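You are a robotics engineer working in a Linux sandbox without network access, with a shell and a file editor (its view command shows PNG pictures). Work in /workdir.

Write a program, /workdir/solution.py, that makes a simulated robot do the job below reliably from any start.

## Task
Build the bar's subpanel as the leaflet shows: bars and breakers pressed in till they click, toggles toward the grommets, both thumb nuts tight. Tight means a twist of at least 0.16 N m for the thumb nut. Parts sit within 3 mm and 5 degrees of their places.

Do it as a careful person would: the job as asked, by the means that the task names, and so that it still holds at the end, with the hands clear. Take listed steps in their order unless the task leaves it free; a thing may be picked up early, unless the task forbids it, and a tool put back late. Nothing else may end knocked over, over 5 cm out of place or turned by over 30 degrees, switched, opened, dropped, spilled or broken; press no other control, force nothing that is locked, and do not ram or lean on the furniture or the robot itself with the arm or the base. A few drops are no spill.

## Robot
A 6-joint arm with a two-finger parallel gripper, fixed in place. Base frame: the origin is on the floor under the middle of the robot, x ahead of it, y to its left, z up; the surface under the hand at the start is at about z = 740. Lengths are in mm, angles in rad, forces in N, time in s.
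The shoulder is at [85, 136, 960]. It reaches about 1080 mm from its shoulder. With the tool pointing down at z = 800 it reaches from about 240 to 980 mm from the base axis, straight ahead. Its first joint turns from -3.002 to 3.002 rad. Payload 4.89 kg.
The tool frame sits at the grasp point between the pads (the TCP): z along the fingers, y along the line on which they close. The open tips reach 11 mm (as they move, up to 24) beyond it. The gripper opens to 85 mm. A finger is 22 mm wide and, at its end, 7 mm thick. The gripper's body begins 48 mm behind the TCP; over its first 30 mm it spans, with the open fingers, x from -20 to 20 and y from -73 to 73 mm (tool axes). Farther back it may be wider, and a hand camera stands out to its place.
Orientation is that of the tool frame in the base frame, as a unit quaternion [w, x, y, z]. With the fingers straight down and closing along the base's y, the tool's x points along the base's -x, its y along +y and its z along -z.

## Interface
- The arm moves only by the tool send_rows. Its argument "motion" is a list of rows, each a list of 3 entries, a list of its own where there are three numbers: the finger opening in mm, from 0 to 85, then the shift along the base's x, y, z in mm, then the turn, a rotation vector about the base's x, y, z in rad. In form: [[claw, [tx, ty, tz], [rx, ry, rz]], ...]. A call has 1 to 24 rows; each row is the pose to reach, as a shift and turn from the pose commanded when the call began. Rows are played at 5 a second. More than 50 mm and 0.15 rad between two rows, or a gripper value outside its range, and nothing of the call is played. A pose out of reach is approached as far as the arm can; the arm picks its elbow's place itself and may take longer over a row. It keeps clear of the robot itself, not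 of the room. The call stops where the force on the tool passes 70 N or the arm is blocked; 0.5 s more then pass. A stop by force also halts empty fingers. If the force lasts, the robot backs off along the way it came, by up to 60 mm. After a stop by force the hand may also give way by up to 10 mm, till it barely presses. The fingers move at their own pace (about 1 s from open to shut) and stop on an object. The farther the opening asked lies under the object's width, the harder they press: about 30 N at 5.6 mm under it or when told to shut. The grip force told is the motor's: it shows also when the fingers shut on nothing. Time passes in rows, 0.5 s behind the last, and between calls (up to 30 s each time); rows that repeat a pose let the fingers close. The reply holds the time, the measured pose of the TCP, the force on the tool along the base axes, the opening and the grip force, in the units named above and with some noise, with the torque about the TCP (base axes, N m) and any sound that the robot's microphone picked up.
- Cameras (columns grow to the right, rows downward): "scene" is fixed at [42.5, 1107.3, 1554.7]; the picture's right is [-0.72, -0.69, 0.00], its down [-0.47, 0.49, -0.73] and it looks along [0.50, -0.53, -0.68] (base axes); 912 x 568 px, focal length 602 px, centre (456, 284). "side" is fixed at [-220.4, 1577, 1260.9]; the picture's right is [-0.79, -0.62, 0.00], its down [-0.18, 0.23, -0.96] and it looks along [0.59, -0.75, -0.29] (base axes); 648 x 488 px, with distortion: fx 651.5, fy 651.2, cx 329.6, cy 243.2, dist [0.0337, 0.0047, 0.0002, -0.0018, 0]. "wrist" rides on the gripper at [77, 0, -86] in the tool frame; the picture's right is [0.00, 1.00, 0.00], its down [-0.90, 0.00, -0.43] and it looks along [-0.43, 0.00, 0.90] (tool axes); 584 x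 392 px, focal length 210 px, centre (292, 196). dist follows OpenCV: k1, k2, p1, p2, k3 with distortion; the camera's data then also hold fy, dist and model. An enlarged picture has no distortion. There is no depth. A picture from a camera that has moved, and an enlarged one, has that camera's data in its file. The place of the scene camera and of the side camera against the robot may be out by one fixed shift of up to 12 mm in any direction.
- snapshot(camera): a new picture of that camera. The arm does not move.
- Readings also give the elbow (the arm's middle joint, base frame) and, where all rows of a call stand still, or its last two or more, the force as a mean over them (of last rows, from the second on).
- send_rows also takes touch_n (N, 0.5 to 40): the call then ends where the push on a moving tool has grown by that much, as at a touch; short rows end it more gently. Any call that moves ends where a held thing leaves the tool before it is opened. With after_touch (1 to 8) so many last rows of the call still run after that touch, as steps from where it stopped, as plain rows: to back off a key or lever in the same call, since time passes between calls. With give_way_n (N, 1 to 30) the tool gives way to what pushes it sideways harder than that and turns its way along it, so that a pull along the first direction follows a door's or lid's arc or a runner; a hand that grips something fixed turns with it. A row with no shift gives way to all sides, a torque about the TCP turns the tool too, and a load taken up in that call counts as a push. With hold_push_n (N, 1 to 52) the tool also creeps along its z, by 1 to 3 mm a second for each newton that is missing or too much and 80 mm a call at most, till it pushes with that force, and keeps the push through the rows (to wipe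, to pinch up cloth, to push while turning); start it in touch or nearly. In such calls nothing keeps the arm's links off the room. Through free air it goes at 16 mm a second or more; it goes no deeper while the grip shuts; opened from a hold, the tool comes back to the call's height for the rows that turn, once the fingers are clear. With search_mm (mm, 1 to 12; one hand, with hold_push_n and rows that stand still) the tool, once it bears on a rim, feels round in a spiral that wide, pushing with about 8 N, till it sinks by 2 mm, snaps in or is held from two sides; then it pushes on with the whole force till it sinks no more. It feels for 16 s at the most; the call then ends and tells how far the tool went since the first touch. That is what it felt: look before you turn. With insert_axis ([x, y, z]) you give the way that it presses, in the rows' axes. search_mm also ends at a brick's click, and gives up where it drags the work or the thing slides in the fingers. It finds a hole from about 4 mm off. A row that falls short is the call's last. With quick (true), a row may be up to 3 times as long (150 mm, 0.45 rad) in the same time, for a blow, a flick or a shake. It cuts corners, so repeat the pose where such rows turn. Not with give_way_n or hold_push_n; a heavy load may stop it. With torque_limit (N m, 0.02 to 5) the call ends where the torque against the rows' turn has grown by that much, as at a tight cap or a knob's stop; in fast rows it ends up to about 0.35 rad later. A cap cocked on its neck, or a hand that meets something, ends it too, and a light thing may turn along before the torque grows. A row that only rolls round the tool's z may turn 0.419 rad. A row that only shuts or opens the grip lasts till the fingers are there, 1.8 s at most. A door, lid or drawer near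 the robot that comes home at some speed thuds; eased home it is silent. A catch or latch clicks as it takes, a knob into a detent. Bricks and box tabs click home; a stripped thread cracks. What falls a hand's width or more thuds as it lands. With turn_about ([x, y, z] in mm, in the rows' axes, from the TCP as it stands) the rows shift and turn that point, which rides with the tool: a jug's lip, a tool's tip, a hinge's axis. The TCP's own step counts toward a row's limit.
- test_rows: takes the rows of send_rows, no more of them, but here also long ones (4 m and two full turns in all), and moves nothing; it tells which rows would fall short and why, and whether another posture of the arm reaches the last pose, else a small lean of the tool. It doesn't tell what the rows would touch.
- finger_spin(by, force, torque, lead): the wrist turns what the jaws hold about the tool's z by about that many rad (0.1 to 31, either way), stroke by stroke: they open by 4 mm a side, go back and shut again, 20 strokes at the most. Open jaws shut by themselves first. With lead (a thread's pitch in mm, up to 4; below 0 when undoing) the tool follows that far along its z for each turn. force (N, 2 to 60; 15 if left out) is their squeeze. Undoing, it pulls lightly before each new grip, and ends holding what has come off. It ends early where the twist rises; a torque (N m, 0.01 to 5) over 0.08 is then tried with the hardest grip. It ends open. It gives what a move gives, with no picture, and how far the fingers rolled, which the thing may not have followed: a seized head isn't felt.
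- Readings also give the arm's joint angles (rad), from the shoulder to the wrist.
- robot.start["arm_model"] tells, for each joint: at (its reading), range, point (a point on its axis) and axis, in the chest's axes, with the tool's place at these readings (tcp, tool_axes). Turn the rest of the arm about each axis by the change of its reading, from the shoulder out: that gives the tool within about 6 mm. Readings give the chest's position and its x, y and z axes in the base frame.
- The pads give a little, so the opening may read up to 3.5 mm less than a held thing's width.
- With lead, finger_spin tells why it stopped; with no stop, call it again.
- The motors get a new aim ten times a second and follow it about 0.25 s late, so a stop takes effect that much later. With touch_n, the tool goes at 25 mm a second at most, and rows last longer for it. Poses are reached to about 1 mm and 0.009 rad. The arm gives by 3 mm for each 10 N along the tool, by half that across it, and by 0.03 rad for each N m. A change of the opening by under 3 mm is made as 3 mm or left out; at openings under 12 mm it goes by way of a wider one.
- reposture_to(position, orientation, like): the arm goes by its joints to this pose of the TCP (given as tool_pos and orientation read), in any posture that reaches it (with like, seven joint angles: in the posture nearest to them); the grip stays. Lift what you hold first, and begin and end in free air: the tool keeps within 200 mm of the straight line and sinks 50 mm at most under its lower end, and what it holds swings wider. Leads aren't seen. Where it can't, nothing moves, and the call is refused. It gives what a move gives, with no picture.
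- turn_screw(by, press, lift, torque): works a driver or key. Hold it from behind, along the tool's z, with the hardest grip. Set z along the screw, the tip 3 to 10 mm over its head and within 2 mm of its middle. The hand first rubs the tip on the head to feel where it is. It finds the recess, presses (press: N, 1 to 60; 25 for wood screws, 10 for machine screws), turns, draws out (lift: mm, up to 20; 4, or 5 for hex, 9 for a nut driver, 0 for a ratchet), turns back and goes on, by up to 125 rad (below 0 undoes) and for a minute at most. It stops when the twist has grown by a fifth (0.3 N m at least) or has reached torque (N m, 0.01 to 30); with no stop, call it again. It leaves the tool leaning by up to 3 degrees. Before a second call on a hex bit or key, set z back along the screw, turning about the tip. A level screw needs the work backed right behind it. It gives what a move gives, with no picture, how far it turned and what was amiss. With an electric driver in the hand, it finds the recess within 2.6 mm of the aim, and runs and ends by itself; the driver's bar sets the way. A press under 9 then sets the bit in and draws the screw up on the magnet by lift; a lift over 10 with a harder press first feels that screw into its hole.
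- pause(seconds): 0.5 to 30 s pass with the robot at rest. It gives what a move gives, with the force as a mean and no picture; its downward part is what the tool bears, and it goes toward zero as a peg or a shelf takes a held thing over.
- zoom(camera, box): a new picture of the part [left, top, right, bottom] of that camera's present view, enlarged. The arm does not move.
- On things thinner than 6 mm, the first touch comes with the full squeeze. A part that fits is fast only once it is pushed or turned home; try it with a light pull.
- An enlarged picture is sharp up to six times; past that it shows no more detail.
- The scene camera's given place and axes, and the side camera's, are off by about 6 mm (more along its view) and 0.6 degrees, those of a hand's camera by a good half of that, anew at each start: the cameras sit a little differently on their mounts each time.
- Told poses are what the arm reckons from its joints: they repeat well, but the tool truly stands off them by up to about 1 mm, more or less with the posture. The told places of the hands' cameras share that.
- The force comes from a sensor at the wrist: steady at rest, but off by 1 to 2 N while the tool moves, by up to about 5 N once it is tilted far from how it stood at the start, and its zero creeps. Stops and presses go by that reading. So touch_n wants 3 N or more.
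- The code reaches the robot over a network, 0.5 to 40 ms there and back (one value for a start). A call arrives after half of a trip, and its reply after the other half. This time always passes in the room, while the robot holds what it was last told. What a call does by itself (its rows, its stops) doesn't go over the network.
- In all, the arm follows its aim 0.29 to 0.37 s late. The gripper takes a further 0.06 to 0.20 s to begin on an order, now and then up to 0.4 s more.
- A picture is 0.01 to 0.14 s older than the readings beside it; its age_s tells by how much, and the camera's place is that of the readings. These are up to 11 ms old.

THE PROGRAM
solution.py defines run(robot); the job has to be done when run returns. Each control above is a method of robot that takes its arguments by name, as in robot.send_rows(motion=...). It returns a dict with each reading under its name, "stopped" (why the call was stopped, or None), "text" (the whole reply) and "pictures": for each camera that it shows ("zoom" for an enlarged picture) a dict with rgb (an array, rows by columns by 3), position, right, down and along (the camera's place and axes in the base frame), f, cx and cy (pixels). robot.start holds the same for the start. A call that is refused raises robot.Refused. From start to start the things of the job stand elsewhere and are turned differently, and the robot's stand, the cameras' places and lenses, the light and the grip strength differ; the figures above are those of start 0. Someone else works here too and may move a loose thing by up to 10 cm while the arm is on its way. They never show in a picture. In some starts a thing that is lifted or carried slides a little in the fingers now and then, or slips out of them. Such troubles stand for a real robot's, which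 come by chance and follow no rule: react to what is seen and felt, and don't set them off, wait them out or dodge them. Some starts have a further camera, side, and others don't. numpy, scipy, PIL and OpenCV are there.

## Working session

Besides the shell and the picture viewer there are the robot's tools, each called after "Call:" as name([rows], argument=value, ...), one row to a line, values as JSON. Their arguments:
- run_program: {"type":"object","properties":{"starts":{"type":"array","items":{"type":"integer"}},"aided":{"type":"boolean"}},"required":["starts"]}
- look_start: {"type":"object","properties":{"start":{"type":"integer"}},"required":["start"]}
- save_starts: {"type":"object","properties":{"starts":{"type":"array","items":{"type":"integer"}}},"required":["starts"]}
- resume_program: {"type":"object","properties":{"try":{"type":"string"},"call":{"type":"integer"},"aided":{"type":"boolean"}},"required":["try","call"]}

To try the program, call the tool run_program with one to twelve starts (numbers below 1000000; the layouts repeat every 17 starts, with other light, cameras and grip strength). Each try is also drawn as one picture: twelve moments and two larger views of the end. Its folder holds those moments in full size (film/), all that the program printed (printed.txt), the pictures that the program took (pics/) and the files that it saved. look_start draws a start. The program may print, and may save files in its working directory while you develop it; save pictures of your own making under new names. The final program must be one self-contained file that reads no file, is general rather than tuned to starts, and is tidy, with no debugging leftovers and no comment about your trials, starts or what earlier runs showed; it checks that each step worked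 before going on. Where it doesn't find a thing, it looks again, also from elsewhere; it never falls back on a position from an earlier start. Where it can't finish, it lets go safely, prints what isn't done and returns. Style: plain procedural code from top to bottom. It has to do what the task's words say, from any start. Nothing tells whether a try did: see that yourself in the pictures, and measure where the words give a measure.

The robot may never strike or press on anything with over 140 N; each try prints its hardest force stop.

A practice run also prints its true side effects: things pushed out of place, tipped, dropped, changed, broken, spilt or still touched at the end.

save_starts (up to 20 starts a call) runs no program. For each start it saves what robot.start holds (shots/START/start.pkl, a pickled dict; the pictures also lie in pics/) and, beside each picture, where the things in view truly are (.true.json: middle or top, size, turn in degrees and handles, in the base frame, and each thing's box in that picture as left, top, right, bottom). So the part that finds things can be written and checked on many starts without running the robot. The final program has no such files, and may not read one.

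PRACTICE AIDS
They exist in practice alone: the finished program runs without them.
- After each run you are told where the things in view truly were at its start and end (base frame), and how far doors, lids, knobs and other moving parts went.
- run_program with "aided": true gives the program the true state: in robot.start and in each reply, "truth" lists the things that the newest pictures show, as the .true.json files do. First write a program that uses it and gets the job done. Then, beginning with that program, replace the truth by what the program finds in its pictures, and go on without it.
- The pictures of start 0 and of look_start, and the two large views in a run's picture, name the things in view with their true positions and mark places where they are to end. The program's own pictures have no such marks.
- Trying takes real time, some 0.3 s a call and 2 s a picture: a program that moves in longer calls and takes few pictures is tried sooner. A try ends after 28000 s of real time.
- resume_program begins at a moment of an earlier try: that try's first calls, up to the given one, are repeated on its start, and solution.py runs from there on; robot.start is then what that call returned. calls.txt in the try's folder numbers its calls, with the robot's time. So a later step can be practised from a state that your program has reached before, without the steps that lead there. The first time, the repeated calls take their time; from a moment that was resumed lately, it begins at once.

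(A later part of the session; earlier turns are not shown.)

```bash
cd /workdir && sed -n 900,1290p solution.py
```

```text
def others(*without):
    return [t for t in S.things if not any(t is other for other in without)]


def obstacles(*without):
    """The boxes of everything known on the bench, but for the given things."""
    return np.vstack([S.boards, S.clutter, thing_boxes(others(*without))])


def blockers_of(*without):
    """The boxes that can hide something from the camera."""
    return np.vstack([S.boards, thing_boxes(others(*without))])


def clearance(poses, gap, world, load=NO_BOXES, limit=15):
    """At each pose, the least distance (up to limit) from the hand, its load and the arm to the world."""
    poses = np.asarray(poses)
    hand = hand_boxes(gap)
    spheres = solve_arm(poses)[2]
    least = least_gaps(poses, np.vstack([hand, load]), world, limit)
    least = np.minimum(least, lowest(placed(hand[2:], poses)).min(1) - S.bench)
    least = np.minimum(least, (spheres[..., 2] - ARM_RADII).min(1) - S.bench)
    tall = world[2 * world[:, 2] - lowest(world) > (spheres[..., 2] - ARM_RADII).min() - limit]
    if len(tall):
        room = room_around(spheres.reshape(-1, 3), tall).reshape(len(poses), -1)
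        least = np.minimum(least, (room - ARM_RADII).min(1))
    return least


def raised(T, by):
    return pulled_in(shifted(T, by * UP))


def route(A, B, gap, world, load=NO_BOXES, step=45):
    """The lowest way from A to B that stays clear: up, round the base, and down. None if there is none."""
    wanted = np.minimum(10, clearance([A, B], gap, world, load) - 1.5)
    for droop, extra in ((droop, extra) for droop in (0, 1.5) for extra in (0, 25, 55, 90, 130, 180, 240, 320)):
        level = max(A[2, 3], B[2, 3]) + extra
        top_a, top_b = raised(A, level - A[2, 3]), raised(B, level - B[2, 3])
        across = pulled_in(swing(top_a, top_b, 15, droop))
        rise, sink = line(A, top_a, rows_needed(A, top_a, 20)), line(top_b, B, rows_needed(top_b, B, 20))
        if not reachable(across).all() or clearance(across, gap, world, load).min() < min(10, wanted.min() + extra / 4):
            continue
        if all(clearance(leg, gap, world, load).min() >= least for leg, least in zip((rise, sink), wanted)):
            return [*line(A, top_a, rows_needed(A, top_a, step)), *pulled_in(swing(top_a, top_b, step, droop)),
                    *line(top_b, B, rows_needed(top_b, B, step))]
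    return None


def load_boxes():
    return NO_BOXES if S.held is None else boxes_of(KINDS[S.held["kind"]]["solids"], S.held["in hand"])


def travel(T, gap=None):
    """Takes the hand, with what it holds, to the pose T."""
    world, load = obstacles(S.held), load_boxes()
    width = max(S.gap, gap or 0) if S.held is None else S.held["width"]
    way = route(S.tool, T, width, world, load, 45 if S.held is None else 32)
    if way is None:
        raise Trouble("no clear way for the hand")
    follow(way, gap)


# ---------------------------------------------------------------- taking pictures


def make_view(picture):
    u, _, vt = np.linalg.svd(np.stack([picture["right"], picture["down"], picture["along"]], 1))
    told = frame(u @ vt, picture["position"] - S.camera_shift)
    tone = cv2.GaussianBlur(np.sqrt(picture["rgb"].astype(np.float32) / 255 + 0.02), (0, 0), 0.8)
    return dict(told=told, pose=nudged(told, S.camera_error), f=picture["f"], rgb=picture["rgb"], tone=tone,
                centre=np.array([picture["cx"], picture["cy"]]) - 0.5, tool=S.tool,
                hand=placed(hand_boxes(S.reply["finger_gap"]), S.tool))


def look(points=None, margin=0):
    """A picture from the hand's camera, enlarged onto the points and margin mm around them."""
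    height, width = S.lens["rgb"].shape[:2]
    box = [0, 0, width, height]
    if points is not None:
        now = dict(S.lens, pose=S.tool @ S.mount)
        points = np.atleast_2d(points)
        depth = np.maximum(apply(inv(now["pose"]), points)[:, 2:], 30)
        pixels, pad = project(now, points), margin * now["f"] / depth
        low, high = (pixels - pad).min(0), (pixels + pad).max(0)
        half = np.array([width, height]) / 2 * np.clip(((high - low) / [width, height]).max(), 1 / 6, 1)
        middle = np.clip((low + high) / 2, half, [width, height] - half)
        box = np.rint([*(middle - half), *(middle + half)]).astype(int).tolist()
    return make_view(S.robot.zoom(camera="wrist", box=box)["pictures"]["zoom"])


def viewpoint(target, distance, facing, slant):
    """The tool pose whose camera looks along the heading facing, slant degrees off the plumb line, at the target."""
    R = rot("z", facing) @ rot("y", 13 - slant) @ DOWN
    sight = rot("z", facing) @ rot("y", -slant) @ -UP
    return frame(R, target - distance * sight - R @ S.mount[:3, 3])


def arrives(way):
    """Follows a way, and tells whether the arm got to its end; near its own stand it may decline."""
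    try:
        follow(way)
    except Trouble:
        return False
    return True


def go_look(target, distance, facings, slants=(13, 26, 40, 52)):
    """Takes the camera to the first of these views of the target that is within reach and clear."""
    poses = np.array([viewpoint(target, distance, facing, slant) for slant in slants for facing in facings])
    poses = poses[reachable(poses, 5)]
    world = obstacles()
    for T in poses:
        way = clearance([T], S.gap, world)[0] > 12 and route(S.tool, T, S.gap, world)
        if way and arrives(way):
            return True
    return False


def outward(point):
    return heading(point - S.base)


# ---------------------------------------------------------------- finding the enclosure


def ground_grid(centre, reach, step):
    points = square(reach, step)
    side = int(round(np.sqrt(len(points))))
    return points.reshape(side, side, 3) + [centre[0], centre[1], S.bench]


def strip_poses(view, centre):
    """The likeliest poses of the enclosure, told by its long copper strip on the black platform."""
    ground = ground_grid(centre, 600, 4)
    pixels = project(view, ground + 12 * UP)
    copper, dark = painted(view, COPPER, pixels), painted(view, BLACK, pixels)
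    found = []
    for a in range(0, 360, 4):
        x, y, _ = (square(100, 4) @ rot("z", a)).T.reshape(3, 51, 51)
        score = 1.0
        for image, low, high in ((copper, 11, 29), (dark, -34, 6), (dark, 33, 45)):
            band = (np.abs(x) < 86) & (y > low) & (y < high)
            score = score * cv2.filter2D(image, -1, band / band.sum())
        found.append((score.max(), frame(rot("z", a), ground.reshape(-1, 3)[score.argmax()])))
    peaks = [f for k, f in enumerate(found) if f[0] >= max(found[k - 1][0], found[(k + 1) % len(found)][0])]
    return [T for score, T in sorted(peaks, key=lambda f: -f[0])[:4] if score > 0.1]


def match_lengthwise(view, poses):
    """The enclosure's best pose along the length of these; its row of like stabs makes several look right."""
    trials = [T @ frame(None, [x, 0, 0]) for T in poses for x in range(-72, 73, 12)]
    return max((refine([view], "enclosure", T, height=5) for T in trials), key=lambda f: f[1])


def find_enclosure():
    """Looks down from high up, first where the scene camera points and then all round."""
    scene = S.robot.start["pictures"]["scene"]
    hint = scene["position"] + scene["along"] * (S.bench - scene["position"][2]) / scene["along"][2]
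    for turn in (0, 25, -25, 60, -60, 100, -100):
        facing = outward(hint) + turn
        target = np.array([*(S.base + rot("z", facing) @ [740, 0, 0])[:2], S.bench])
        if not go_look(target, 560, [facing]):
            continue
        for rough in strip_poses(look(target, 400), target):
            close = look(rough[:3, 3], 190)
            found = search([close], "enclosure", rough[:3, 3], 70, KINDS["enclosure"]["usual"], 4)
            T, quality = match_lengthwise(close, [P for _, P in found])
            if quality > 0.45:
                return T
    raise Trouble("the enclosure was not found")


def calibrate(views, T):
    """Finds the hand camera's error on its mount, together with the enclosure's pose, from views of it."""
    kind = KINDS["enclosure"]
    prior = np.diag(1 / np.array([20, 20, 1, 0.002, 0.002, 0.1, 3, 3, 3, 0.005, 0.005, 0.005]) ** 2)
    T = frame(rot("z", heading(T[:3, 0])), [*T[:2, 3], S.bench])
    state = np.concatenate([np.zeros(6), S.camera_error])

    def errors_at(x, seen):
        return np.concatenate([edge_errors(dict(v, pose=nudged(v["told"], x[6:])), nudged(T, x[:6]), t)
                               for v, t in seen])

    # Each view is first matched by itself, since together they disagree by the camera's error.
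    singles = [refine([v], "enclosure", search_near([v], "enclosure", T, 12), height=4)[0] for v in views]
    for window in (1.0, 1.5, 1.0, 0.7):
        seen = [(v, terms) for v, P in zip(views, singles)
                for terms in [edge_terms(v, kind, P, window, NO_BOXES)] if terms]
        terms = [np.concatenate([t[k] for _, t in seen]) for k in range(5)]
        for width in (10, 3, 1.5, window, window):
            errors = errors_at(state, seen)
            J = np.array([errors_at(state + d, seen) - errors for d in 1e-5 * np.eye(12)]).T / 1e-5
            weights = edge_weights(terms, errors, width) / 10
            state = state - np.linalg.solve(J.T @ (J * weights[:, None]) + prior,
                                            J.T @ (weights * errors) + prior @ state)
        S.camera_error = state[6:]
        singles = [nudged(T, state[:6])] * len(views)
        for v in views:
            v["pose"] = nudged(v["told"], S.camera_error)
    return singles[0]


def search_near(views, name, T, reach, blockers=NO_BOXES):
    """The best pose within reach of T that is turned as T is."""
    step = max(1.5, reach / 6)
    shifts = square(reach, step)
    scores = np.mean([likeness(v, name, [T], shifts, step, blockers) for v in views], 0)
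    return shifted(T, shifts[scores.argmax()])


# ---------------------------------------------------------------- finding the parts

SURE, LIKELY = 0.58, 0.44


def best_views(views, point, radius, blockers, count):
    """The views that show a ring round the point most fully and most nearly from above."""
    ring = point + radius * np.array([rot("z", a)[0] for a in range(0, 360, 45)] + [0 * UP])
    merits = [np.mean(in_picture(v, project(v, ring)) & ~hidden(v, ring, blockers)) ** 3
              * unit(v["pose"][:3, 3] - point)[2] ** 2 * np.sqrt(v["f"] / np.linalg.norm(v["pose"][:3, 3] - point))
              for v in views]
    return [views[k] for k in np.argsort(merits)[::-1][:count] if merits[k] > 0.4 * max(merits) > 0]


def identify(views, name, spot, reach, blockers, rests):
    """The likeliest pose of the kind near a spot on the bench, as a thing; None if nothing there is like it."""
    kind = KINDS[name]
    views = best_views(views, spot + 20 * UP, (1.1 if name == "cover" else 0.7) * kind["radius"], blockers, 2)
    rough = search(views[:1], name, spot, reach, rests, blockers=blockers) if views else []
    fine = [refine(views, name, T, blockers) for score, T in rough[:3] if score > max(0.2, 0.85 * rough[0][0])]
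    return max((dict(kind=name, pose=T, quality=quality, placed=False) for T, quality in fine),
               key=lambda t: t["quality"], default=None)


def without_pins(boxes):
    """Studs, pegs and stabs may reach into a part's holes and slots."""
    return boxes[boxes[:, 3:6].max(1) > 12]


def overlaps(thing, boxes):
    own = boxes_of(KINDS[thing["kind"]]["solids"], frame())
    return least_gaps(thing["pose"][None], own, without_pins(boxes), 0)[0] < -4


def sightings(views, name, count, blockers, rests):
    """The things of the kind that show in the views, best first; the search ends once count of them are sure."""
    kind = KINDS[name]
    spots = []
    for view in views:
        if name == "cover" or view["f"] > 1.2 * S.lens["f"]:
            centre = on_level(view, np.array(view["rgb"].shape[1::-1]) / 2, S.bench)
            spots += likely_spots(view, name, ground_grid(centre, 300, 2), grown(blockers, 2))
    found, tried = [], []
    for _, spot in sorted(spots, key=lambda s: -s[0]):
        if len(tried) > 10 + 3 * count or sum(t["quality"] > SURE for t in found) >= count:
            break
        if any(np.linalg.norm(spot - other) < min(30, 0.6 * kind["radius"]) for other in tried):
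            continue
        tried.append(spot)
        thing = identify(views, name, spot, 110 if name == "cover" else 0.75 * kind["radius"], blockers, rests)
        if thing and thing["quality"] > 0.3 and not overlaps(thing, blockers):
            rivals = [t for t in found if overlaps(thing, thing_boxes([t]))]
            if all(t["quality"] < thing["quality"] for t in rivals):
                found = [t for t in found if not any(t is rival for rival in rivals)] + [thing]
    return sorted(found, key=lambda t: -t["quality"])


def yellowness(views, thing):
    """How much more yellow than the bench a bar looks where there is least glare; this tells brass from silver."""
    grid = np.stack(np.meshgrid(np.arange(-24, 25, 2), [-5, 0, 5], [2, 5, 9, 12]), -1).reshape(-1, 3)
    points, blockers, shares = apply(thing["pose"], grid), grown(blockers_of(thing), 3), [0]
    for view in views:
        pixels = project(view, points)
        shown = in_picture(view, pixels) & ~hidden(view, points, blockers)
        if shown.mean() > 0.7:
            white = np.percentile(view["rgb"], 85, axis=(0, 1))
            colours = (sample(view["rgb"], pixels[shown]) + 20.0) / (white + 20)
            shares.append(np.percentile(1 - colours[:, 2] / colours[:, 0], 85))
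    return max(shares)


# ---------------------------------------------------------------- finding what else stands on the bench


def depth_points(view, partners):
    """Points on the view's edges, each at the height at which the partner views agree with it best."""
    def reduced(v):
        lens = np.array([[v["f"], 0, v["centre"][0] - 0.25], [0, v["f"], v["centre"][1] - 0.25], [0, 0, 1.5]]) / 1.5
        return cv2.resize(v["tone"].mean(2), None, fx=1 / 1.5, fy=1 / 1.5, interpolation=cv2.INTER_AREA), lens

    def local_mean(image):
        return cv2.blur(image, (5, 5))

    grey, lens = reduced(view)
    mean = local_mean(grey)
    spread = local_mean(grey * grey) - mean * mean
    eye, to_ray = view["pose"][:3, 3], view["pose"][:3, :3] @ np.linalg.inv(lens)
    drops = 1 / np.linspace(1 / (eye[2] - S.bench - 290), 1 / (eye[2] + 20), 150)
    v, u = np.nonzero(cv2.Canny((grey * 250).astype(np.uint8), 20, 50))
    votes = np.zeros((len(drops), len(u)), np.float32)
    for partner in partners:
        image, other_lens = reduced(partner)
        for k, drop in enumerate(drops):
            to_level = drop * to_ray - np.outer(eye - partner["pose"][:3, 3], to_ray[2])
            warp = other_lens @ partner["pose"][:3, :3].T @ to_level
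            seen = cv2.warpPerspective(image, warp, grey.shape[::-1], flags=cv2.INTER_LINEAR | cv2.WARP_INVERSE_MAP)
            level = local_mean(seen)
            spreads = local_mean(seen * seen) - level * level + spread + 2e-5
            agreement = 2 * (local_mean(seen * grey) - level * mean) / spreads
            votes[k] += cv2.blur(np.maximum(agreement * (np.abs(level - mean) < 0.15), 0) ** 2, (3, 3))[v, u]
    best = votes.argmax(0)
    rival = np.where(np.abs(np.arange(len(drops))[:, None] - best) > 8, votes, 0).max(0)
    rays = np.column_stack([u, v, np.ones(len(u))]) @ to_ray.T
    points = eye - rays * (drops[best] / rays[:, 2])[:, None]
    points = points[(votes.max(0) > np.maximum(1.4, rival + 0.3)) & (rays[:, 2] < -0.3)]
    points = points[(points[:, 2] > S.bench + 9) & (points[:, 2] < S.bench + 285)]
    return points[~hidden(view, points, grown(view["hand"], 3))]


def find_boards(points):
    """The boxes of the leaflets that lean on their stands, from the points that lie on them."""
    boards, lean = [NO_BOXES], np.tan(np.radians(27))
    normals = np.array([rot("z", a)[:2, 1] for a in range(360)])
    while True:
        tall = points[points[:, 2] > S.bench + 80]
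        feet = (tall[:, :2] @ normal - (tall[:, 2] - S.bench) * lean for normal in normals)
        votes = np.array([np.histogram(foot, 1000, (-2000, 2000))[0] for foot in feet])
        votes = ndimage.uniform_filter1d(votes * 3.0, 3, axis=1)
        turn, cell = np.unravel_index(votes.argmax(), votes.shape)
        if votes.max() < 200:
            return np.vstack(boards)
        T = frame(rot("z", turn), [*(normals[turn] * (cell * 4 - 1998)), S.bench])
        local = apply(inv(T), points)
        along = np.sort(local[(np.abs(local[:, 1] - local[:, 2] * lean) < 7) & (local[:, 2] > 60), 0])
        first = (np.searchsorted(along, along + 425) - np.arange(len(along))).argmax()
        low, high = np.percentile(along[(along >= along[first]) & (along < along[first] + 425)], [0.5, 99.5])
        # What was not seen of its width is most likely at the end that is far from the work.
        work = apply(inv(T), S.box["pose"][:3, 3])[0]
        span = [end + s * np.clip(420 - (high - low), 5, 70 if s * (end - work) > 0 else 25)
                for s, end in ((-1, low), (1, high))]
        boards += [boxes_of([block(span, (0, 299), (-40, 2), NOTHING)], T @ frame(rot("x", 63))),
                   boxes_of([block(span, (100, 200), (0, 170), NOTHING)], T)]
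        points = points[room_around(points, np.vstack(boards)) > 18]


def columns(points):
    """Boxes that stand on the bench and reach up to the points, wherever these make up a body of some size."""
    cells, cell_of, counts = np.unique(np.floor(points[:, :2] / 10).astype(int), axis=0, return_inverse=True,
                                       return_counts=True)
    solids, taken = [], []
    for k in np.flatnonzero(counts >= 6):
        inside = points[cell_of.ravel() == k]
        top = np.sort(inside[:, 2])[-3]
        if (inside[:, 2] > top - 12).sum() >= 6:
            x, y = np.percentile(inside[:, :2], [10, 90], axis=0).T + [-1.5, 1.5]
            solids.append(block(x, y, (S.bench, top + 2), NOTHING))
            taken.append(cells[k] - cells.min(0))
    if not solids:
        return NO_BOXES
    solids, at = np.array(solids), tuple(np.transpose(taken))
    grid = np.zeros(np.ptp(cells, axis=0) + 1, bool)
    grid[at] = True
    body = ndimage.label(grid, np.ones((3, 3)))[0][at]
    return boxes_of(solids[np.bincount(body, solids[:, 5] > 15)[body] >= 8], frame())


# ---------------------------------------------------------------- the first look round

NEAR_TILES = [(x, -170) for x in range(-400, 401, 200)] + [(x, 50) for x in range(400, -401, -200)]
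FAR_TILES = [(-600, 50), (-600, -170), (-300, -390), (0, -390), (300, -390),
             (600, -170), (600, 50), (400, 270), (-400, 270)]


def begin(robot):
    S.robot, S.snaps, S.pops, S.latched = robot, 0, 0, []
    note(robot.start)
    measure_arm(robot.start)
    S.gap, S.held, S.things, S.bench, S.camera_error = 85.0, None, [], 740.0, np.zeros(6)
    S.camera_shift = robot.start["pictures"]["wrist"]["position"] - apply(S.tool, CAMERA)
    S.lens = make_view(robot.start["pictures"]["wrist"])
    S.mount = inv(S.tool) @ S.lens["pose"]
    # Till the bench has been surveyed, the hand keeps out of the whole layer in which things may stand.
    layer = [block((330, 1500), 1500, (0, 275), NOTHING)]
    S.clutter = np.vstack([boxes_of(layer, frame(rot("z", a), [*S.base[:2], S.bench])) for a in range(0, 360, 45)])
    S.spot = S.tool[:3, 3]
    S.boards, S.chance, S.variety = NO_BOXES, np.random.default_rng(0), 0.0


def survey_enclosure():
    slide(raised(S.tool, max(0, S.bench + 380 - S.tool[2, 3])), 45)
```

```bash
cd /workdir && cp solution.py w/final_029.py && rm -rf w/src_029 && cp -r src w/src_029 && md5sum solution.py
```

```text
a091aa5e61f9a61b08888514860b3918  solution.py
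```

Call:
run_program(starts=[156,157,158,159,160,161,162,163])

```text
start 156: the program ran to its end; ended at 1674 s after 724 calls; force stops 0; side effects: none; picture: runs/029_start156/film.png
truly, at the start (base frame, mm): cable grommet middle [594.0, -623.0, 755.0], turned 27.0 degrees; cable grommet middle [424.0, -512.0, 755.0], turned -25.0 degrees; subpanel cover middle [927.0, -404.0, 762.0], turned 84.0 degrees; main breaker middle [267.0, -335.0, 765.0], turned -169.0 degrees; red breaker middle [345.0, -414.0, 752.0], turned 47.0 degrees; blue breaker middle [468.0, -585.0, 752.0], turned -164.0 degrees; yellow breaker middle [316.0, -582.0, 752.0], turned 39.0 degrees; blue breaker middle [470.0, -367.0, 752.0], turned -159.0 degrees; red breaker middle [273.0, -475.0, 752.0], turned -144.0 degrees; neutral bar middle [766.0, -375.0, 746.0], turned 157.0 degrees; ground bar middle [693.0, -383.0, 746.0], turned -161.0 degrees; thumb nut middle [377.0, -302.0, 751.0], turned -90.0 degrees; thumb nut middle [478.0, -501.0, 752.0], turned -35.0 degrees; green plug middle [177.0, -602.0, 746.0], turned 180.0 degrees; blue plug middle [122.0, -629.0, 746.0], turned -180.0 degrees; red plug middle [67.0, -575.0, 746.0], turned -180.0 degrees
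truly, at the end (base frame, mm): cable grommet middle [575.0, -436.0, 781.0], turned 180.0 degrees; cable grommet middle [675.0, -437.0, 781.0], turned 0.0 degrees; subpanel cover middle [625.0, -515.0, 806.0], turned 0.0 degrees; main breaker middle [689.0, -515.0, 786.0], turned -180.0 degrees; red breaker middle [650.0, -515.0, 786.0], turned 180.0 degrees; blue breaker middle [625.0, -515.0, 786.0], turned 180.0 degrees; yellow breaker middle [600.0, -515.0, 786.0], turned -180.0 degrees; blue breaker middle [574.0, -515.0, 786.0], turned -180.0 degrees; red breaker middle [549.0, -515.0, 786.0], turned -180.0 degrees; neutral bar middle [675.0, -575.0, 783.0], turned 0.0 degrees; ground bar middle [575.0, -575.0, 783.0], turned 0.0 degrees; thumb nut middle [523.0, -515.0, 815.0], turned -138.0 degrees; thumb nut middle [727.0, -515.0, 815.0], turned -96.0 degrees; subpanel leaflet middle [625.0, -749.0, 873.0], turned 180.0 degrees; green plug middle [177.0, -602.0, 746.0], turned 180.0 degrees; black plug middle [167.0, -370.0, 746.0], turned -180.0 degrees
The subpanel is built.

start 157: the program ran to its end; ended at 1801 s after 820 calls; force stops 0; side effects: none; picture: runs/029_start157/film.png
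truly, at the start (base frame, mm): cable grommet middle [533.0, -402.0, 755.0], turned 76.0 degrees; cable grommet middle [468.0, -372.0, 755.0], turned 26.0 degrees; subpanel cover middle [845.0, -140.0, 762.0], turned -15.0 degrees; main breaker middle [706.0, -554.0, 765.0], turned 38.0 degrees; red breaker middle [588.0, -555.0, 752.0], turned 75.0 degrees; blue breaker middle [410.0, -454.0, 752.0], turned -70.0 degrees; yellow breaker middle [588.0, -348.0, 752.0], turned -124.0 degrees; blue breaker middle [461.0, -574.0, 752.0], turned 55.0 degrees; red breaker middle [639.0, -658.0, 752.0], turned 127.0 degrees; neutral bar middle [603.0, -472.0, 746.0], turned 148.0 degrees; ground bar middle [670.0, -221.0, 746.0], turned 41.0 degrees; thumb nut middle [774.0, -519.0, 750.0], turned -96.0 degrees; thumb nut middle [689.0, -300.0, 751.0], turned -176.0 degrees; black plug middle [344.0, -603.0, 746.0], turned -135.0 degrees
truly, at the end (base frame, mm): cable grommet middle [680.0, -362.0, 781.0], turned 45.0 degrees; cable grommet middle [750.0, -291.0, 781.0], turned -135.0 degrees; subpanel cover middle [771.0, -382.0, 806.0], turned 45.0 degrees; main breaker middle [816.0, -337.0, 786.0], turned -135.0 degrees; red breaker middle [789.0, -364.0, 786.0], turned -135.0 degrees; blue breaker middle [771.0, -382.0, 786.0], turned -135.0 degrees; yellow breaker middle [753.0, -400.0, 786.0], turned -135.0 degrees; blue breaker middle [735.0, -418.0, 786.0], turned -135.0 degrees; red breaker middle [717.0, -436.0, 786.0], turned -135.0 degrees; neutral bar middle [849.0, -389.0, 783.0], turned 45.0 degrees; ground bar middle [778.0, -460.0, 783.0], turned -135.0 degrees; thumb nut middle [699.0, -454.0, 815.0], turned 6.0 degrees; thumb nut middle [843.0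, -310.0, 815.0], turned -64.0 degrees; subpanel leaflet middle [936.0, -547.0, 873.0], turned -135.0 degrees; green plug middle [515.0, -760.0, 746.0], turned -135.0 degrees; cover rest middle [885.0, -125.0, 746.0], turned -128.0 degrees
Trying again: the blue breaker slipped out of the fingers
Trying again: the blue breaker slipped out of the fingers
Trying again: the blue breaker slipped out of the fingers
Trying again: the fingers missed the grommet
The subpanel is built.

start 158: the program ran to its end; ended at 1895 s after 800 calls; force stops 0; side effects: none; picture: runs/029_start158/film.png
truly, at the start (base frame, mm): cable grommet middle [824.0, -303.0, 755.0], turned 27.0 degrees; cable grommet middle [629.0, -351.0, 755.0], turned 98.0 degrees; subpanel cover middle [974.0, -453.0, 762.0], turned 104.0 degrees; main breaker middle [461.0, -430.0, 765.0], turned 25.0 degrees; red breaker middle [359.0, -343.0, 752.0], turned -107.0 degrees; blue breaker middle [567.0, -586.0, 752.0], turned -153.0 degrees; yellow breaker middle [421.0, -671.0, 752.0], turned 143.0 degrees; blue breaker middle [719.0, -331.0, 774.0], turned 14.0 degrees; red breaker middle [437.0, -539.0, 774.0], turned -163.0 degrees; neutral bar middle [557.0, -411.0, 746.0], turned 76.0 degrees; ground bar middle [664.0, -397.0, 746.0], turned 172.0 degrees; thumb nut middle [785.0, -406.0, 751.0], turned -119.0 degrees; thumb nut middle [612.0, -305.0, 751.0], turned 177.0 degrees; black plug middle [267.0, -370.0, 746.0], turned -180.0 degrees; yellow plug middle [187.0, -405.0, 746.0], turned -180.0 degrees; red plug middle [167.0, -575.0, 746.0], turned -180.0 degrees
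truly, at the end (base frame, mm): cable grommet middle [675.0, -436.0, 781.0], turned 0.0 degrees; cable grommet middle [775.0, -436.0, 781.0], turned 180.0 degrees; subpanel cover middle [725.0, -514.0, 806.0], turned 180.0 degrees; main breaker middle [789.0, -515.0, 786.0], turned 180.0 degrees; red breaker middle [649.0, -515.0, 786.0], turned 180.0 degrees; blue breaker middle [674.0, -515.0, 786.0], turned 180.0 degrees; yellow breaker middle [700.0, -515.0, 786.0], turned 180.0 degrees; blue breaker middle [725.0, -515.0, 786.0], turned 180.0 degrees; red breaker middle [750.0, -515.0, 786.0], turned 180.0 degrees; neutral bar middle [775.0, -575.0, 783.0], turned 180.0 degrees; ground bar middle [675.0, -575.0, 783.0], turned 1.0 degrees; thumb nut middle [827.0, -515.0, 815.0], turned -74.0 degrees; thumb nut middle [623.0, -515.0, 815.0], turned 142.0 degrees; subpanel leaflet middle [733.0, -750.0, 873.0], turned 180.0 degrees; cover rest middle [942.0, -439.0, 746.0], turned -171.0 degrees; green plug middle [277.0, -602.0, 746.0], turned 180.0 degrees
Trying again: the bar slipped out of the fingers
Trying again: the bar slipped out of the fingers
Trying again: the blue breaker slipped out of the fingers
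Trying again: the thumb nut slipped out of the fingers
Trying again: the thumb nut is not where it was
The subpanel is built.

start 159: the program ran to its end; ended at 1748 s after 766 calls; force stops 0; side effects: none; picture: runs/029_start159/film.png
truly, at the start (base frame, mm): cable grommet middle [706.0, -311.0, 755.0], turned -16.0 degrees; cable grommet middle [658.0, -410.0, 755.0], turned -135.0 degrees; subpanel cover middle [941.0, -433.0, 762.0], turned -100.0 degrees; main breaker middle [485.0, -341.0, 765.0], turned 110.0 degrees; red breaker middle [340.0, -701.0, 752.0], turned -93.0 degrees; blue breaker middle [475.0, -527.0, 752.0], turned -134.0 degrees; yellow breaker middle [353.0, -581.0, 752.0], turned -41.0 degrees; blue breaker middle [369.0, -487.0, 752.0], turned 41.0 degrees; red breaker middle [306.0, -338.0, 752.0], turned 158.0 degrees; neutral bar middle [570.0, -310.0, 746.0], turned -54.0 degrees; ground bar middle [771.0, -346.0, 746.0], turned 52.0 degrees; thumb nut middle [562.0, -396.0, 751.0], turned 8.0 degrees; thumb nut middle [393.0, -389.0, 751.0], turned 137.0 degrees; black plug middle [217.0, -370.0, 746.0], turned -180.0 degrees; yellow plug middle [137.0, -405.0, 746.0], turned -180.0 degrees
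truly, at the end (base frame, mm): cable grommet middle [725.0, -437.0, 781.0], turned -180.0 degrees; cable grommet middle [625.0, -436.0, 781.0], turned -180.0 degrees; subpanel cover middle [675.0, -515.0, 806.0], turned -180.0 degrees; main breaker middle [738.0, -515.0, 786.0], turned 180.0 degrees; red breaker middle [700.0, -515.0, 786.0], turned -180.0 degrees; blue breaker middle [675.0, -515.0, 786.0], turned -180.0 degrees; yellow breaker middle [650.0, -515.0, 786.0], turned -180.0 degrees; blue breaker middle [624.0, -515.0, 786.0], turned 180.0 degrees; red breaker middle [599.0, -515.0, 786.0], turned 180.0 degrees; neutral bar middle [725.0, -575.0, 783.0], turned 180.0 degrees; ground bar middle [625.0, -575.0, 783.0], turned 0.0 degrees; thumb nut middle [777.0, -515.0, 815.0], turned 128.0 degrees; thumb nut middle [573.0, -515.0, 815.0], turned -156.0 degrees; subpanel leaflet middle [700.0, -702.0, 873.0], turned -176.0 degrees; green plug middle [227.0, -602.0, 746.0], turned 180.0 degrees; black plug middle [217.0, -370.0, 746.0], turned -180.0 degrees
The subpanel is built.

start 160: the program ran to its end; ended at 1559 s after 696 calls; force stops 0; side effects: none; picture: runs/029_start160/film.png
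truly, at the start (base frame, mm): cable grommet middle [425.0, 423.0, 755.0], turned -141.0 degrees; cable grommet middle [336.0, 408.0, 755.0], turned 25.0 degrees; subpanel cover middle [392.0, 864.0, 762.0], turned 176.0 degrees; main breaker middle [504.0, 275.0, 765.0], turned 38.0 degrees; red breaker middle [625.0, 482.0, 774.0], turned -4.0 degrees; blue breaker middle [378.0, 203.0, 752.0], turned 96.0 degrees; yellow breaker middle [535.0, 409.0, 774.0], turned 95.0 degrees; blue breaker middle [314.0, 617.0, 752.0], turned -21.0 degrees; red breaker middle [321.0, 316.0, 752.0], turned -88.0 degrees; neutral bar middle [409.0, 633.0, 746.0], turned 36.0 degrees; ground bar middle [367.0, 508.0, 746.0], turned 131.0 degrees; thumb nut middle [611.0, 333.0, 751.0], turned -171.0 degrees; thumb nut middle [409.0, 363.0, 751.0], turned 54.0 degrees; black plug middle [370.0, 117.0, 746.0], turned -90.0 degrees
truly, at the end (base frame, mm): cable grommet middle [437.0, 625.0, 781.0], turned 90.0 degrees; cable grommet middle [436.0, 525.0, 781.0], turned -90.0 degrees; subpanel cover middle [516.0, 574.0, 806.0], turned 90.0 degrees; main breaker middle [515.0, 639.0, 786.0], turned -90.0 degrees; red breaker middle [515.0, 600.0, 786.0], turned -90.0 degrees; blue breaker middle [515.0, 524.0, 786.0], turned -90.0 degrees; yellow breaker middle [515.0, 550.0, 786.0], turned -90.0 degrees; blue breaker middle [515.0, 575.0, 786.0], turned -90.0 degrees; red breaker middle [515.0, 499.0, 786.0], turned -91.0 degrees; neutral bar middle [575.0, 625.0, 783.0], turned 90.0 degrees; ground bar middle [575.0, 525.0, 783.0], turned 90.0 degrees; thumb nut middle [515.0, 473.0, 815.0], turned -113.0 degrees; thumb nut middle [515.0, 677.0, 815.0], turned -54.0 degrees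; subpanel leaflet middle [749.0, 575.0, 873.0], turned -90.0 degrees; green plug middle [602.0, 127.0, 746.0], turned -90.0 degrees; black plug middle [370.0, 117.0, 746.0], turned -90.0 degrees
Trying again: the red breaker slipped out of the fingers
The subpanel is built.

start 161: the program ran to its end; ended at 1576 s after 729 calls; force stops 0; side effects: none; picture: runs/029_start161/film.png
truly, at the start (base frame, mm): cable grommet middle [748.0, 42.0, 755.0], turned 104.0 degrees; cable grommet middle [545.0, -146.0, 755.0], turned -136.0 degrees; subpanel cover middle [919.0, 123.0, 762.0], turned -43.0 degrees; main breaker middle [620.0, -181.0, 765.0], turned 131.0 degrees; red breaker middle [629.0, -404.0, 752.0], turned -133.0 degrees; blue breaker middle [653.0, -53.0, 752.0], turned -172.0 degrees; yellow breaker middle [757.0, -513.0, 752.0], turned 7.0 degrees; blue breaker middle [778.0, -30.0, 752.0], turned 164.0 degrees; red breaker middle [711.0, -311.0, 752.0], turned -178.0 degrees; neutral bar middle [577.0, -264.0, 746.0], turned -28.0 degrees; ground bar middle [699.0, 6.0, 746.0], turned -16.0 degrees; thumb nut middle [508.0, -201.0, 751.0], turned -118.0 degrees; thumb nut middle [534.0, -348.0, 751.0], turned -142.0 degrees; black plug middle [415.0, -391.0, 746.0], turned -135.0 degrees
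truly, at the end (base frame, mm): cable grommet middle [822.0, -78.0, 781.0], turned -135.0 degrees; cable grommet middle [750.0, -149.0, 781.0], turned 45.0 degrees; subpanel cover middle [841.0, -170.0, 806.0], turned 45.0 degrees; main breaker middle [886.0, -124.0, 786.0], turned -135.0 degrees; red breaker middle [859.0, -151.0, 786.0], turned -135.0 degrees; blue breaker middle [842.0, -169.0, 786.0], turned -135.0 degrees; yellow breaker middle [824.0, -187.0, 786.0], turned -135.0 degrees; blue breaker middle [806.0, -205.0, 786.0], turned -135.0 degrees; red breaker middle [788.0, -223.0, 786.0], turned -135.0 degrees; neutral bar middle [919.0, -176.0, 783.0], turned -135.0 degrees; ground bar middle [849.0, -247.0, 783.0], turned 45.0 degrees; thumb nut middle [769.0, -242.0, 815.0], turned -165.0 degrees; thumb nut middle [914.0, -97.0, 815.0], turned 169.0 degrees; subpanel leaflet middle [995.0, -302.0, 873.0], turned -127.0 degrees; green plug middle [586.0, -548.0, 746.0], turned -135.0 degrees; cover rest middle [898.0, 98.0, 746.0], turned -133.0 degrees
Trying again: the thumb nut slipped out of the fingers
The subpanel is built.

start 162: the program ran to its end; ended at 2147 s after 918 calls; force stops 0; side effects: none; picture: runs/029_start162/film.png
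truly, at the start (base frame, mm): cable grommet middle [764.0, -124.0, 755.0], turned -42.0 degrees; cable grommet middle [973.0, -106.0, 755.0], turned 59.0 degrees; subpanel cover middle [1083.0, 186.0, 762.0], turned 114.0 degrees; main breaker middle [733.0, -30.0, 765.0], turned -167.0 degrees; red breaker middle [649.0, -93.0, 752.0], turned 27.0 degrees; blue breaker middle [764.0, -232.0, 752.0], turned 58.0 degrees; yellow breaker middle [596.0, -202.0, 752.0], turned 98.0 degrees; blue breaker middle [736.0, -357.0, 752.0], turned 138.0 degrees; red breaker middle [605.0, -27.0, 752.0], turned -30.0 degrees; neutral bar middle [781.0, 134.0, 746.0], turned 121.0 degrees; ground bar middle [670.0, 45.0, 746.0], turned 38.0 degrees; thumb nut middle [858.0, 154.0, 751.0], turned -44.0 degrees; thumb nut middle [669.0, -272.0, 751.0], turned 99.0 degrees; black plug middle [486.0, -250.0, 746.0], turned -135.0 degrees; yellow plug middle [454.0, -331.0, 746.0], turned -135.0 degrees; green plug middle [657.0, -407.0, 746.0], turned -135.0 degrees
truly, at the end (base frame, mm): cable grommet middle [892.0, 62.0, 781.0], turned -135.0 degrees; cable grommet middle [821.0, -8.0, 781.0], turned -135.0 degrees; subpanel cover middle [912.0, -28.0, 806.0], turned 45.0 degrees; main breaker middle [957.0, 17.0, 786.0], turned -135.0 degrees; red breaker middle [858.0, -82.0, 786.0], turned -135.0 degrees; blue breaker middle [912.0, -28.0, 786.0], turned -135.0 degrees; yellow breaker middle [894.0, -46.0, 786.0], turned -135.0 degrees; blue breaker middle [876.0, -64.0, 786.0], turned -135.0 degrees; red breaker middle [930.0, -10.0, 786.0], turned -135.0 degrees; neutral bar middle [990.0, -35.0, 783.0], turned -135.0 degrees; ground bar middle [919.0, -106.0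, 783.0], turned 45.0 degrees; thumb nut middle [984.0, 44.0, 815.0], turned 174.0 degrees; thumb nut middle [840.0, -100.0, 815.0], turned -20.0 degrees; subpanel leaflet middle [1049.0, -210.0, 873.0], turned -135.0 degrees; cover rest middle [1095.0, 139.0, 746.0], turned -151.0 degrees; green plug middle [657.0, -407.0, 746.0], turned -135.0 degrees
Trying again: the fingers missed the bar
Trying again: the main breaker slipped out of the fingers
Trying again: the main breaker slipped out of the fingers
Trying again: the blue breaker slipped out of the fingers
Trying again: the thumb nut slipped out of the fingers
The subpanel is built.

start 163: the program ran to its end; ended at 1869 s after 831 calls; force stops 0; side effects: none; picture: runs/029_start163/film.png
truly, at the start (base frame, mm): cable grommet middle [834.0, -557.0, 755.0], turned -52.0 degrees; cable grommet middle [608.0, -321.0, 755.0], turned -164.0 degrees; subpanel cover middle [953.0, -470.0, 762.0], turned -86.0 degrees; main breaker middle [523.0, -362.0, 765.0], turned -38.0 degrees; red breaker middle [535.0, -466.0, 774.0], turned -3.0 degrees; blue breaker middle [355.0, -455.0, 752.0], turned 25.0 degrees; yellow breaker middle [464.0, -555.0, 752.0], turned -109.0 degrees; blue breaker middle [401.0, -726.0, 752.0], turned -81.0 degrees; red breaker middle [329.0, -340.0, 752.0], turned 146.0 degrees; neutral bar middle [420.0, -389.0, 746.0], turned -84.0 degrees; ground bar middle [636.0, -403.0, 746.0], turned -42.0 degrees; thumb nut middle [783.0, -308.0, 751.0], turned -73.0 degrees; thumb nut middle [751.0, -394.0, 751.0], turned 176.0 degrees; yellow plug middle [137.0, -405.0, 746.0], turned -180.0 degrees; red plug middle [117.0, -575.0, 746.0], turned -180.0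 degrees; black plug middle [217.0, -370.0, 746.0], turned -180.0 degrees
truly, at the end (base frame, mm): cable grommet middle [625.0, -437.0, 781.0], turned 0.0 degrees; cable grommet middle [725.0, -437.0, 781.0], turned -180.0 degrees; subpanel cover middle [675.0, -515.0, 806.0], turned 0.0 degrees; main breaker middle [739.0, -515.0, 786.0], turned 180.0 degrees; red breaker middle [700.0, -515.0, 786.0], turned -180.0 degrees; blue breaker middle [675.0, -515.0, 786.0], turned 180.0 degrees; yellow breaker middle [650.0, -515.0, 786.0], turned 180.0 degrees; blue breaker middle [624.0, -515.0, 786.0], turned -180.0 degrees; red breaker middle [599.0, -515.0, 786.0], turned -180.0 degrees; neutral bar middle [725.0, -575.0, 783.0], turned -180.0 degrees; ground bar middle [625.0, -575.0, 783.0], turned 0.0 degrees; thumb nut middle [777.0, -515.0, 815.0], turned -115.0 degrees; thumb nut middle [573.0, -515.0, 815.0], turned 7.0 degrees; subpanel leaflet middle [700.0, -741.0, 873.0], turned -177.0 degrees; green plug middle [227.0, -602.0, 746.0], turned 180.0 degrees; black plug middle [217.0, -370.0, 746.0], turned -180.0 degrees
Trying again: the fingers missed the bar
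The subpanel is built.
```

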